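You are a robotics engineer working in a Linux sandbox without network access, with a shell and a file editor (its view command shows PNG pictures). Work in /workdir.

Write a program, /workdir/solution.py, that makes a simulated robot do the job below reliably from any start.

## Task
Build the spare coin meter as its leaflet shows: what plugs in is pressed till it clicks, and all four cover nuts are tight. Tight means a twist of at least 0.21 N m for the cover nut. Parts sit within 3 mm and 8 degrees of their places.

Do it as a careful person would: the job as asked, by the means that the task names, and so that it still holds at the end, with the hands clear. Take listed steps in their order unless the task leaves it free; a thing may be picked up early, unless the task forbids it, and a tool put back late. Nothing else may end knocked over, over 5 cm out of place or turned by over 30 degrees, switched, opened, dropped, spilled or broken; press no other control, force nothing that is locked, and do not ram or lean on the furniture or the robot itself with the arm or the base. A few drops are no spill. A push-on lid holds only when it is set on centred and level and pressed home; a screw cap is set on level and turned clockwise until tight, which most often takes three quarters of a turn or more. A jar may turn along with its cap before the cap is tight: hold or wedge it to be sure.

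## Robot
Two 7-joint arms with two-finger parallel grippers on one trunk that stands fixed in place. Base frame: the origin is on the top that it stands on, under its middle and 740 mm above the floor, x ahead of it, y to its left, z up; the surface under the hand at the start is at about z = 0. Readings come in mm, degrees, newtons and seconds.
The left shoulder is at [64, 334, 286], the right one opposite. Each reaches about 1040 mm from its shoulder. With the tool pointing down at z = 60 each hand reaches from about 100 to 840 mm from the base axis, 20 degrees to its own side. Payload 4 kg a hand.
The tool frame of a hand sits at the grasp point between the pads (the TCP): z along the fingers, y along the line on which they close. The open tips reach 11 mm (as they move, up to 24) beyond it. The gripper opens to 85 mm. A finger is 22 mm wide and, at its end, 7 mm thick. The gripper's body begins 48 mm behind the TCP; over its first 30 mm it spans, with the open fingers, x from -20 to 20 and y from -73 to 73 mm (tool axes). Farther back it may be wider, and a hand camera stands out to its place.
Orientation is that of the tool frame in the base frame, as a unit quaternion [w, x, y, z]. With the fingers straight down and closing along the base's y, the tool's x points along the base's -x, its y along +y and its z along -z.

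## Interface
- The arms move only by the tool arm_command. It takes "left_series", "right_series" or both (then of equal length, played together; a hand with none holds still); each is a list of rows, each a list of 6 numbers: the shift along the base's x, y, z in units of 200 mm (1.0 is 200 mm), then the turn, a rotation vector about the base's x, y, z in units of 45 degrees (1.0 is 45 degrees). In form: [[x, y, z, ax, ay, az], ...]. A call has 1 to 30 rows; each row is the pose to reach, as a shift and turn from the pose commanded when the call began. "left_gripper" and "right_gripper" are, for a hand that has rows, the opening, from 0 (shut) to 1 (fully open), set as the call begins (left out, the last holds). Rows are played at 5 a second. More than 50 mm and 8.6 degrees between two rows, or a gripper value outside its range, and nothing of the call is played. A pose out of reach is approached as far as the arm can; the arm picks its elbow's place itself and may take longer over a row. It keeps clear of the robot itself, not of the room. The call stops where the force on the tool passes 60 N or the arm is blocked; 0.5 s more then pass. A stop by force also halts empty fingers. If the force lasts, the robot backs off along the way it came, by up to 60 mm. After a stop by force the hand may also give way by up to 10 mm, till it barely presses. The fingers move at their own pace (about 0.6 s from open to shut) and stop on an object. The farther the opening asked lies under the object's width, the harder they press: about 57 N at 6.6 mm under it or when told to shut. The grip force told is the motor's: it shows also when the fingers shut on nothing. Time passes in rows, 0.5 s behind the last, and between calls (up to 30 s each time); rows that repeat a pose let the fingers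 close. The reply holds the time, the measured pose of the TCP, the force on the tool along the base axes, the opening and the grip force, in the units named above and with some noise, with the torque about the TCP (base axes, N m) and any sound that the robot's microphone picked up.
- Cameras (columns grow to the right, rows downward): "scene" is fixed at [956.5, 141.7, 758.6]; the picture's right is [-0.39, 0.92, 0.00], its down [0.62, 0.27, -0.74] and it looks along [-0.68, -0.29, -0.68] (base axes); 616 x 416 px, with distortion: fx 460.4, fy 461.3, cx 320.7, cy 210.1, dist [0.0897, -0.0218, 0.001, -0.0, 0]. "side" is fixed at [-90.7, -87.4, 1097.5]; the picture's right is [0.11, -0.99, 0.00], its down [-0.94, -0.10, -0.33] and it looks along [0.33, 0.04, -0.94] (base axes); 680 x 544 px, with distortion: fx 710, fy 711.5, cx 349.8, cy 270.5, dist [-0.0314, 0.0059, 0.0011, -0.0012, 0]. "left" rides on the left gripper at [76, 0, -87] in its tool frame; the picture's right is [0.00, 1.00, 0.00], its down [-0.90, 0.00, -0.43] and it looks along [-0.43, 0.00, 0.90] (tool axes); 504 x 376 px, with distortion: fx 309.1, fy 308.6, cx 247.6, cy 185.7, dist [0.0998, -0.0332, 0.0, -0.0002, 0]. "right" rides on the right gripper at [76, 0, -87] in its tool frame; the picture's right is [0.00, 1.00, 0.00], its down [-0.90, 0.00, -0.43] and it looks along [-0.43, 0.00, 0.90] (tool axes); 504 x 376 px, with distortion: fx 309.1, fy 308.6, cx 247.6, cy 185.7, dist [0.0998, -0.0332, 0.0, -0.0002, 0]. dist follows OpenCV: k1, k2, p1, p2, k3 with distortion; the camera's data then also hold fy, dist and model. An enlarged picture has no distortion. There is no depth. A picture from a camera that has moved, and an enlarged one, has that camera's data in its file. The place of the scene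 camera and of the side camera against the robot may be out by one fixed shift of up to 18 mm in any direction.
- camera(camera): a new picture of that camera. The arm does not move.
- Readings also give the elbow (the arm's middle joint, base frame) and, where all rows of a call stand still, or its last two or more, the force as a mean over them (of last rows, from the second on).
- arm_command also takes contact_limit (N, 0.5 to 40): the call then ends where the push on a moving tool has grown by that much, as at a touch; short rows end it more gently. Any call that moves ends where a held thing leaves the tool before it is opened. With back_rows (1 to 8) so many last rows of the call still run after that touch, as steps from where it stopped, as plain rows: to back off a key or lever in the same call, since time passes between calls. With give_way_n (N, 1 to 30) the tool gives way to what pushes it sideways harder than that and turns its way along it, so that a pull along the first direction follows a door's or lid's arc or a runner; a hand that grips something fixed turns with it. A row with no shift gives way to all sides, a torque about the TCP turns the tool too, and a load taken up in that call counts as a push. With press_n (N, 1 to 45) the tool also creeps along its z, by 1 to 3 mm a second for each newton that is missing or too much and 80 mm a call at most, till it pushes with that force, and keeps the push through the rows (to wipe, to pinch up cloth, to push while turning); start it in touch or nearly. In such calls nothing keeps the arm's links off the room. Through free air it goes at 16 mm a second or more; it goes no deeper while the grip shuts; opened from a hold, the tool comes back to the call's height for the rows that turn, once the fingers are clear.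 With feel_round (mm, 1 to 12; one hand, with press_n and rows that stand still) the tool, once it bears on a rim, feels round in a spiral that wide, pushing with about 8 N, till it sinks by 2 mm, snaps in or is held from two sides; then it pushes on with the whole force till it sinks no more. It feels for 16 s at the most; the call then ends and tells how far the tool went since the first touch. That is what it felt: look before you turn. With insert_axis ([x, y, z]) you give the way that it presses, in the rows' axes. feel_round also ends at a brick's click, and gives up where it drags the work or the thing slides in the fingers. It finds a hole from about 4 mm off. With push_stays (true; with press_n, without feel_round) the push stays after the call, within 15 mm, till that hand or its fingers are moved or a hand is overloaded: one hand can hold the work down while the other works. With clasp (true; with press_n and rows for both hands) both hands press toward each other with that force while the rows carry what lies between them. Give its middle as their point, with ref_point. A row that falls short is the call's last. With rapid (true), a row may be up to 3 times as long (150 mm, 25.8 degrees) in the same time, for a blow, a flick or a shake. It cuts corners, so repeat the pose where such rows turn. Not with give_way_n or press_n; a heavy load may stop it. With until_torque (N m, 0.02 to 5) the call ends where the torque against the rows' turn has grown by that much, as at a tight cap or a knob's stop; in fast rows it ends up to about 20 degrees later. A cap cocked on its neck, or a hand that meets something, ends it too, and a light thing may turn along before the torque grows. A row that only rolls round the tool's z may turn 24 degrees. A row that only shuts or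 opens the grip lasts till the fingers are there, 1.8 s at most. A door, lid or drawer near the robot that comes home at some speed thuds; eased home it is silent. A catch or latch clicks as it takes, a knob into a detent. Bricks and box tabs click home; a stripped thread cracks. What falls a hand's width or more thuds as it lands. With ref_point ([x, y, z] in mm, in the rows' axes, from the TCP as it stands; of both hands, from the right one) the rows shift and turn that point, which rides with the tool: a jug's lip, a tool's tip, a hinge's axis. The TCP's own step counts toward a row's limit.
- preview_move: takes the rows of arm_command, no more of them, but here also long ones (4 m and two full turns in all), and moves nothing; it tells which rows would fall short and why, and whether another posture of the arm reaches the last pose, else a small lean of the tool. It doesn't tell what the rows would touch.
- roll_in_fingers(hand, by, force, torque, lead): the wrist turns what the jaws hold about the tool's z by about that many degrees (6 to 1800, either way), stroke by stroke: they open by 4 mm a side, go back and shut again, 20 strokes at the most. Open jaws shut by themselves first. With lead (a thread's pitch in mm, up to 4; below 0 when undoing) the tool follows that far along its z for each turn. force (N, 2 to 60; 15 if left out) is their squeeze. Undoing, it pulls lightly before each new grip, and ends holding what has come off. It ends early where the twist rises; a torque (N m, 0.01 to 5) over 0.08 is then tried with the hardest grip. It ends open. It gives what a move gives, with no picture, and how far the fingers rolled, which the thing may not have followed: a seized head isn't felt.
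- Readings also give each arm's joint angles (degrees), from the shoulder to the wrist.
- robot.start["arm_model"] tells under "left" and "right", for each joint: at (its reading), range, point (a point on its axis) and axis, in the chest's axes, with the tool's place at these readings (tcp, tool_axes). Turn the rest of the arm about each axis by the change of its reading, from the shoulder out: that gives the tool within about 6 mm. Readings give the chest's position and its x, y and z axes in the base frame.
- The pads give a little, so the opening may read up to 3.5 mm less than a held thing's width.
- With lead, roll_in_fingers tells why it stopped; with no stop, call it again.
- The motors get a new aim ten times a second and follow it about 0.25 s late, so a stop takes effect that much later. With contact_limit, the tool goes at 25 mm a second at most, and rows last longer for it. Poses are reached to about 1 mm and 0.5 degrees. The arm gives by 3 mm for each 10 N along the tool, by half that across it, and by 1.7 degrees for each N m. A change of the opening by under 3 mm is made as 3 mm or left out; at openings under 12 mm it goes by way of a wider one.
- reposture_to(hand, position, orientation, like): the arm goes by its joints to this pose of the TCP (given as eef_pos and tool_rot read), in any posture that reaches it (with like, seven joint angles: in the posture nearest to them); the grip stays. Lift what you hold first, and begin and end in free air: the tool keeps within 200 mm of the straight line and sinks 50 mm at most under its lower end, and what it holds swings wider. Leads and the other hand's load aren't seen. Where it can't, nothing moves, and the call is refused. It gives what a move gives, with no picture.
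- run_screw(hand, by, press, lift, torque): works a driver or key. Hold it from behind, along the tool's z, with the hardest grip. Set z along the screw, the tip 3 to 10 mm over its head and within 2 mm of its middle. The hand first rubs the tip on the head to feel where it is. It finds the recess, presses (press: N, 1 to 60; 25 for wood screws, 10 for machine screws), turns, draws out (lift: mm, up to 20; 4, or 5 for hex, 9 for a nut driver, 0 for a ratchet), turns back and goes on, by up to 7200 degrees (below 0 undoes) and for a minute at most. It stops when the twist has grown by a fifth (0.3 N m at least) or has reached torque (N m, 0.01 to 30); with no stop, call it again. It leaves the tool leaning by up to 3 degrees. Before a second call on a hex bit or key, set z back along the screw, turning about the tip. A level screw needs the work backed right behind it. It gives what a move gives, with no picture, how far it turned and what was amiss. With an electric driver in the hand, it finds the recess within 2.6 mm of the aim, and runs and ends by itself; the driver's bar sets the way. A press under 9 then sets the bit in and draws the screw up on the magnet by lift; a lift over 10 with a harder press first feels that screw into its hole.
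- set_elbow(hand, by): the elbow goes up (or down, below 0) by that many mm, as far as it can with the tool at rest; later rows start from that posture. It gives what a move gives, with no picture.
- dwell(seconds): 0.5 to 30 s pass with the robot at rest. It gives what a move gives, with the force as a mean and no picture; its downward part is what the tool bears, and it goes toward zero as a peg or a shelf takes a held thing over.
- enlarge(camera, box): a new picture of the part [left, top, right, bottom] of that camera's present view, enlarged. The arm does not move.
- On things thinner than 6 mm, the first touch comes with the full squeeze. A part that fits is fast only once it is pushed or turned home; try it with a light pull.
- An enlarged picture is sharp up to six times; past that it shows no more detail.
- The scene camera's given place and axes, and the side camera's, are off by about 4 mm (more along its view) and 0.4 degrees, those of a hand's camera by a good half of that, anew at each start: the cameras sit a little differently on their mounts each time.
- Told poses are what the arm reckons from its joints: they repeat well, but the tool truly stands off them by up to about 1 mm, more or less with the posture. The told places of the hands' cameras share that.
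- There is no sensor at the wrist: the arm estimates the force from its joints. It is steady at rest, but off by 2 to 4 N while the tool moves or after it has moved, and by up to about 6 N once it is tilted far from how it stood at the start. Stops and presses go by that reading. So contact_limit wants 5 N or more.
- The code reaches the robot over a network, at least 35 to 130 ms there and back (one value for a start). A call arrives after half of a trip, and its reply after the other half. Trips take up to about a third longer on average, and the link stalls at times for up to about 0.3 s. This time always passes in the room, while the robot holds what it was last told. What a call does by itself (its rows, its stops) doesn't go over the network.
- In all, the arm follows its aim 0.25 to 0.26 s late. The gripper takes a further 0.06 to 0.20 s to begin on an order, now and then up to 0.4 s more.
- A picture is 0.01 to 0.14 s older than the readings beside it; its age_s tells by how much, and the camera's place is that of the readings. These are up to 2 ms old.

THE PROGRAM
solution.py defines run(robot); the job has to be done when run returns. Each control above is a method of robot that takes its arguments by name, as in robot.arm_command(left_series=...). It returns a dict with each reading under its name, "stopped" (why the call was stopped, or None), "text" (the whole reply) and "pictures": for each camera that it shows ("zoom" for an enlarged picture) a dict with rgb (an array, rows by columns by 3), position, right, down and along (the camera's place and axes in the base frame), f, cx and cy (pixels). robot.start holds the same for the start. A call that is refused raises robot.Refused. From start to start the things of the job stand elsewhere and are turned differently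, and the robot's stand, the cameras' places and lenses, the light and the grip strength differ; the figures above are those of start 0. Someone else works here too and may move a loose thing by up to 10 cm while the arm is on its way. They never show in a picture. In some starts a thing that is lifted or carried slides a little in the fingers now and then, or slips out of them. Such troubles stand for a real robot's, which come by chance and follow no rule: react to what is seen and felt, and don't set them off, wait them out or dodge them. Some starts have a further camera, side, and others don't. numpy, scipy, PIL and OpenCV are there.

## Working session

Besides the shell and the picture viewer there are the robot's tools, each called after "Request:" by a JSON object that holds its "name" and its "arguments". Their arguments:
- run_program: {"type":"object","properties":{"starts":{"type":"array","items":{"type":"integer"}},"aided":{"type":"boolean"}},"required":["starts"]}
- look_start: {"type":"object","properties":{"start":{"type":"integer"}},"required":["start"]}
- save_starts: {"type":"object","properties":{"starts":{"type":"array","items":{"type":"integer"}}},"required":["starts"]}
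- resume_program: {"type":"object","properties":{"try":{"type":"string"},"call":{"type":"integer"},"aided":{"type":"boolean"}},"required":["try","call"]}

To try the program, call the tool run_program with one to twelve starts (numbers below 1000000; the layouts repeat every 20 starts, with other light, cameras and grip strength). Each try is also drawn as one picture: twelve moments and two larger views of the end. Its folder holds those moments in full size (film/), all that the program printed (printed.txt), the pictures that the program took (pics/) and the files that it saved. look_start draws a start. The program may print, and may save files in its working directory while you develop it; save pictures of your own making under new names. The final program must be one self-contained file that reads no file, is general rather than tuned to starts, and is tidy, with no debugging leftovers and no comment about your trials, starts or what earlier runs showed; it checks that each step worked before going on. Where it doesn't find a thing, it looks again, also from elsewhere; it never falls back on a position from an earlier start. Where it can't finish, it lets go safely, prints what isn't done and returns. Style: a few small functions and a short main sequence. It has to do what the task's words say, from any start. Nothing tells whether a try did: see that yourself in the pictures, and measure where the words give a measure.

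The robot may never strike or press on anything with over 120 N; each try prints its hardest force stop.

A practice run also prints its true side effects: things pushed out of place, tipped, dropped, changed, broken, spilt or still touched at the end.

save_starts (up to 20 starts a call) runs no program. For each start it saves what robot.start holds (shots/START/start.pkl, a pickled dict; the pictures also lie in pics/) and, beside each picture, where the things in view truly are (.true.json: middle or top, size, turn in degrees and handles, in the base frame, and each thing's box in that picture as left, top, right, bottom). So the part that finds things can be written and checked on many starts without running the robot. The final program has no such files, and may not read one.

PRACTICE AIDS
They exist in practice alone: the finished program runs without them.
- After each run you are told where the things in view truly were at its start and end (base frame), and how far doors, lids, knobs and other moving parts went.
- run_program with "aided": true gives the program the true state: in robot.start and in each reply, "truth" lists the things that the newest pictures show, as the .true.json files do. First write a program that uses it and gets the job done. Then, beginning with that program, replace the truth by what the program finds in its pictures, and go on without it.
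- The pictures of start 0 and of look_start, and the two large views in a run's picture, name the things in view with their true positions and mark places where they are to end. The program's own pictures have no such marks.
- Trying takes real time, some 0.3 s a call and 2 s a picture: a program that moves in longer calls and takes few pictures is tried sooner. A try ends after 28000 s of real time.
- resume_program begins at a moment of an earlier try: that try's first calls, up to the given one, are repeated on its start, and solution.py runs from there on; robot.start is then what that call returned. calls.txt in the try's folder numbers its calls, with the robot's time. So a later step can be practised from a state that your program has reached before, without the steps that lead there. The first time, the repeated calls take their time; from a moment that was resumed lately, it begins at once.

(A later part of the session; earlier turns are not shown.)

View /workdir/dev/m.png

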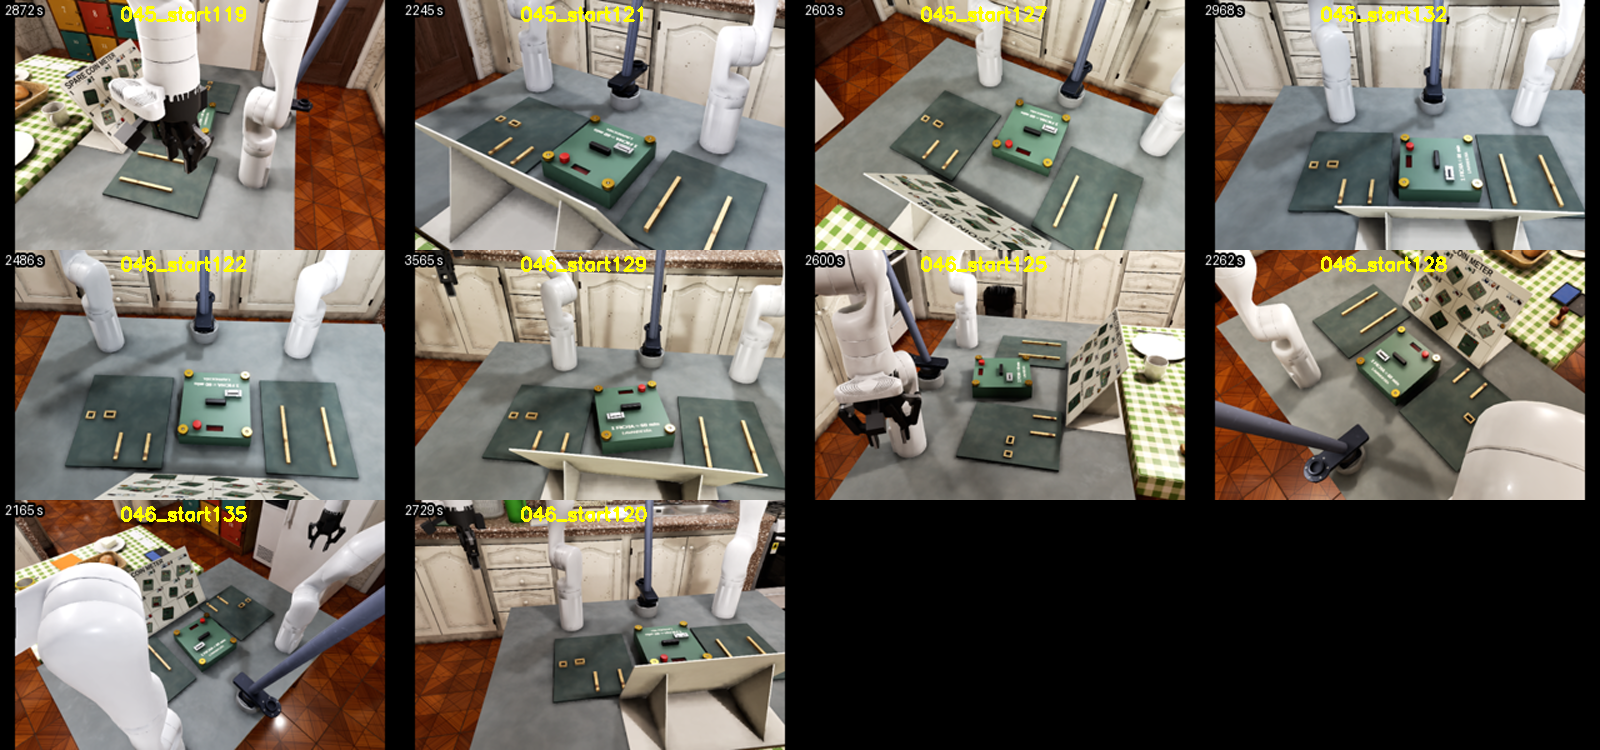

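View /workdir/runs/046_start129/film.png

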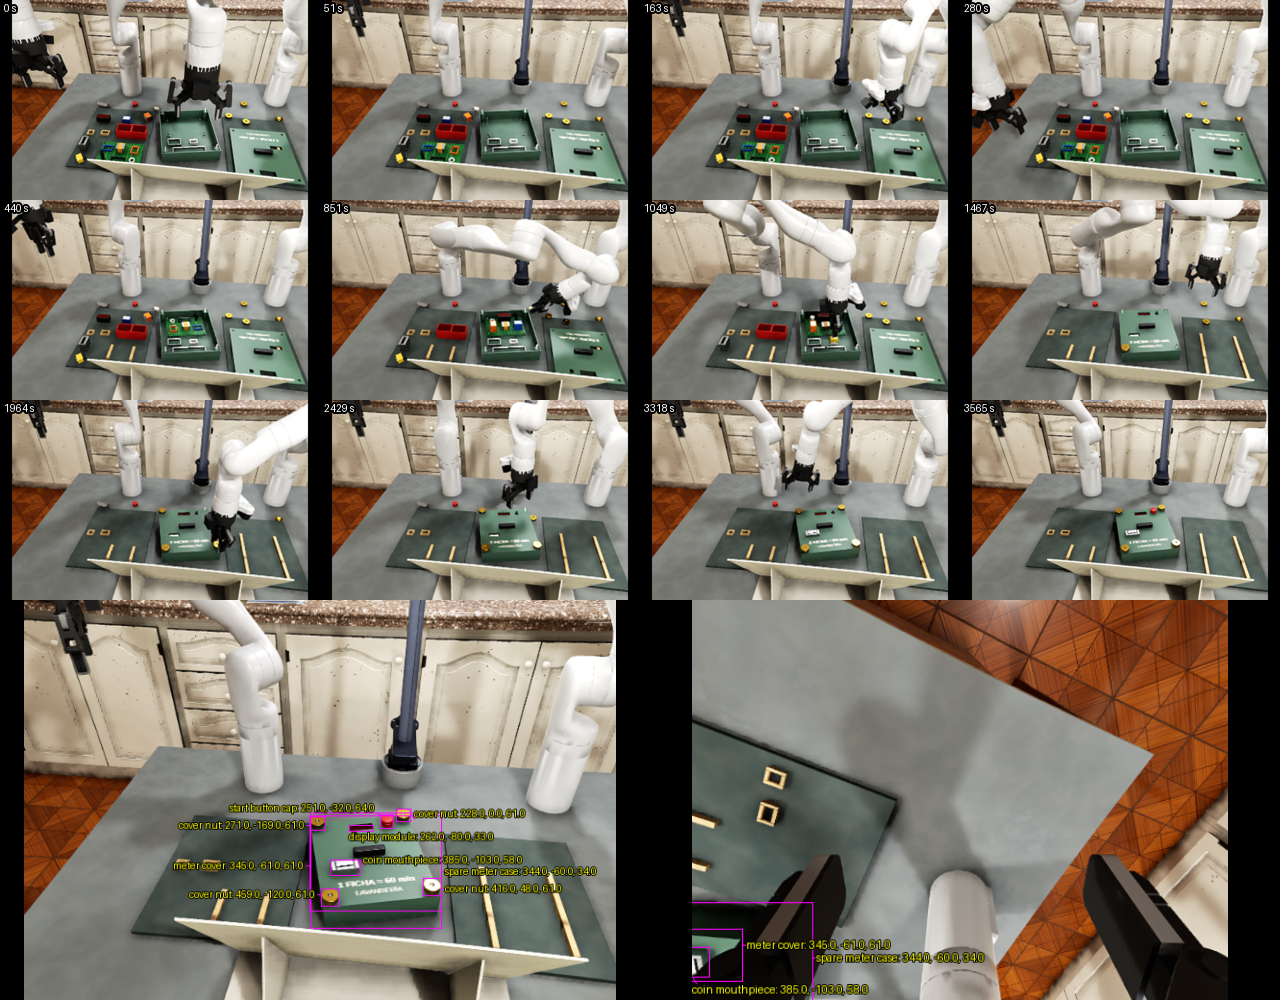

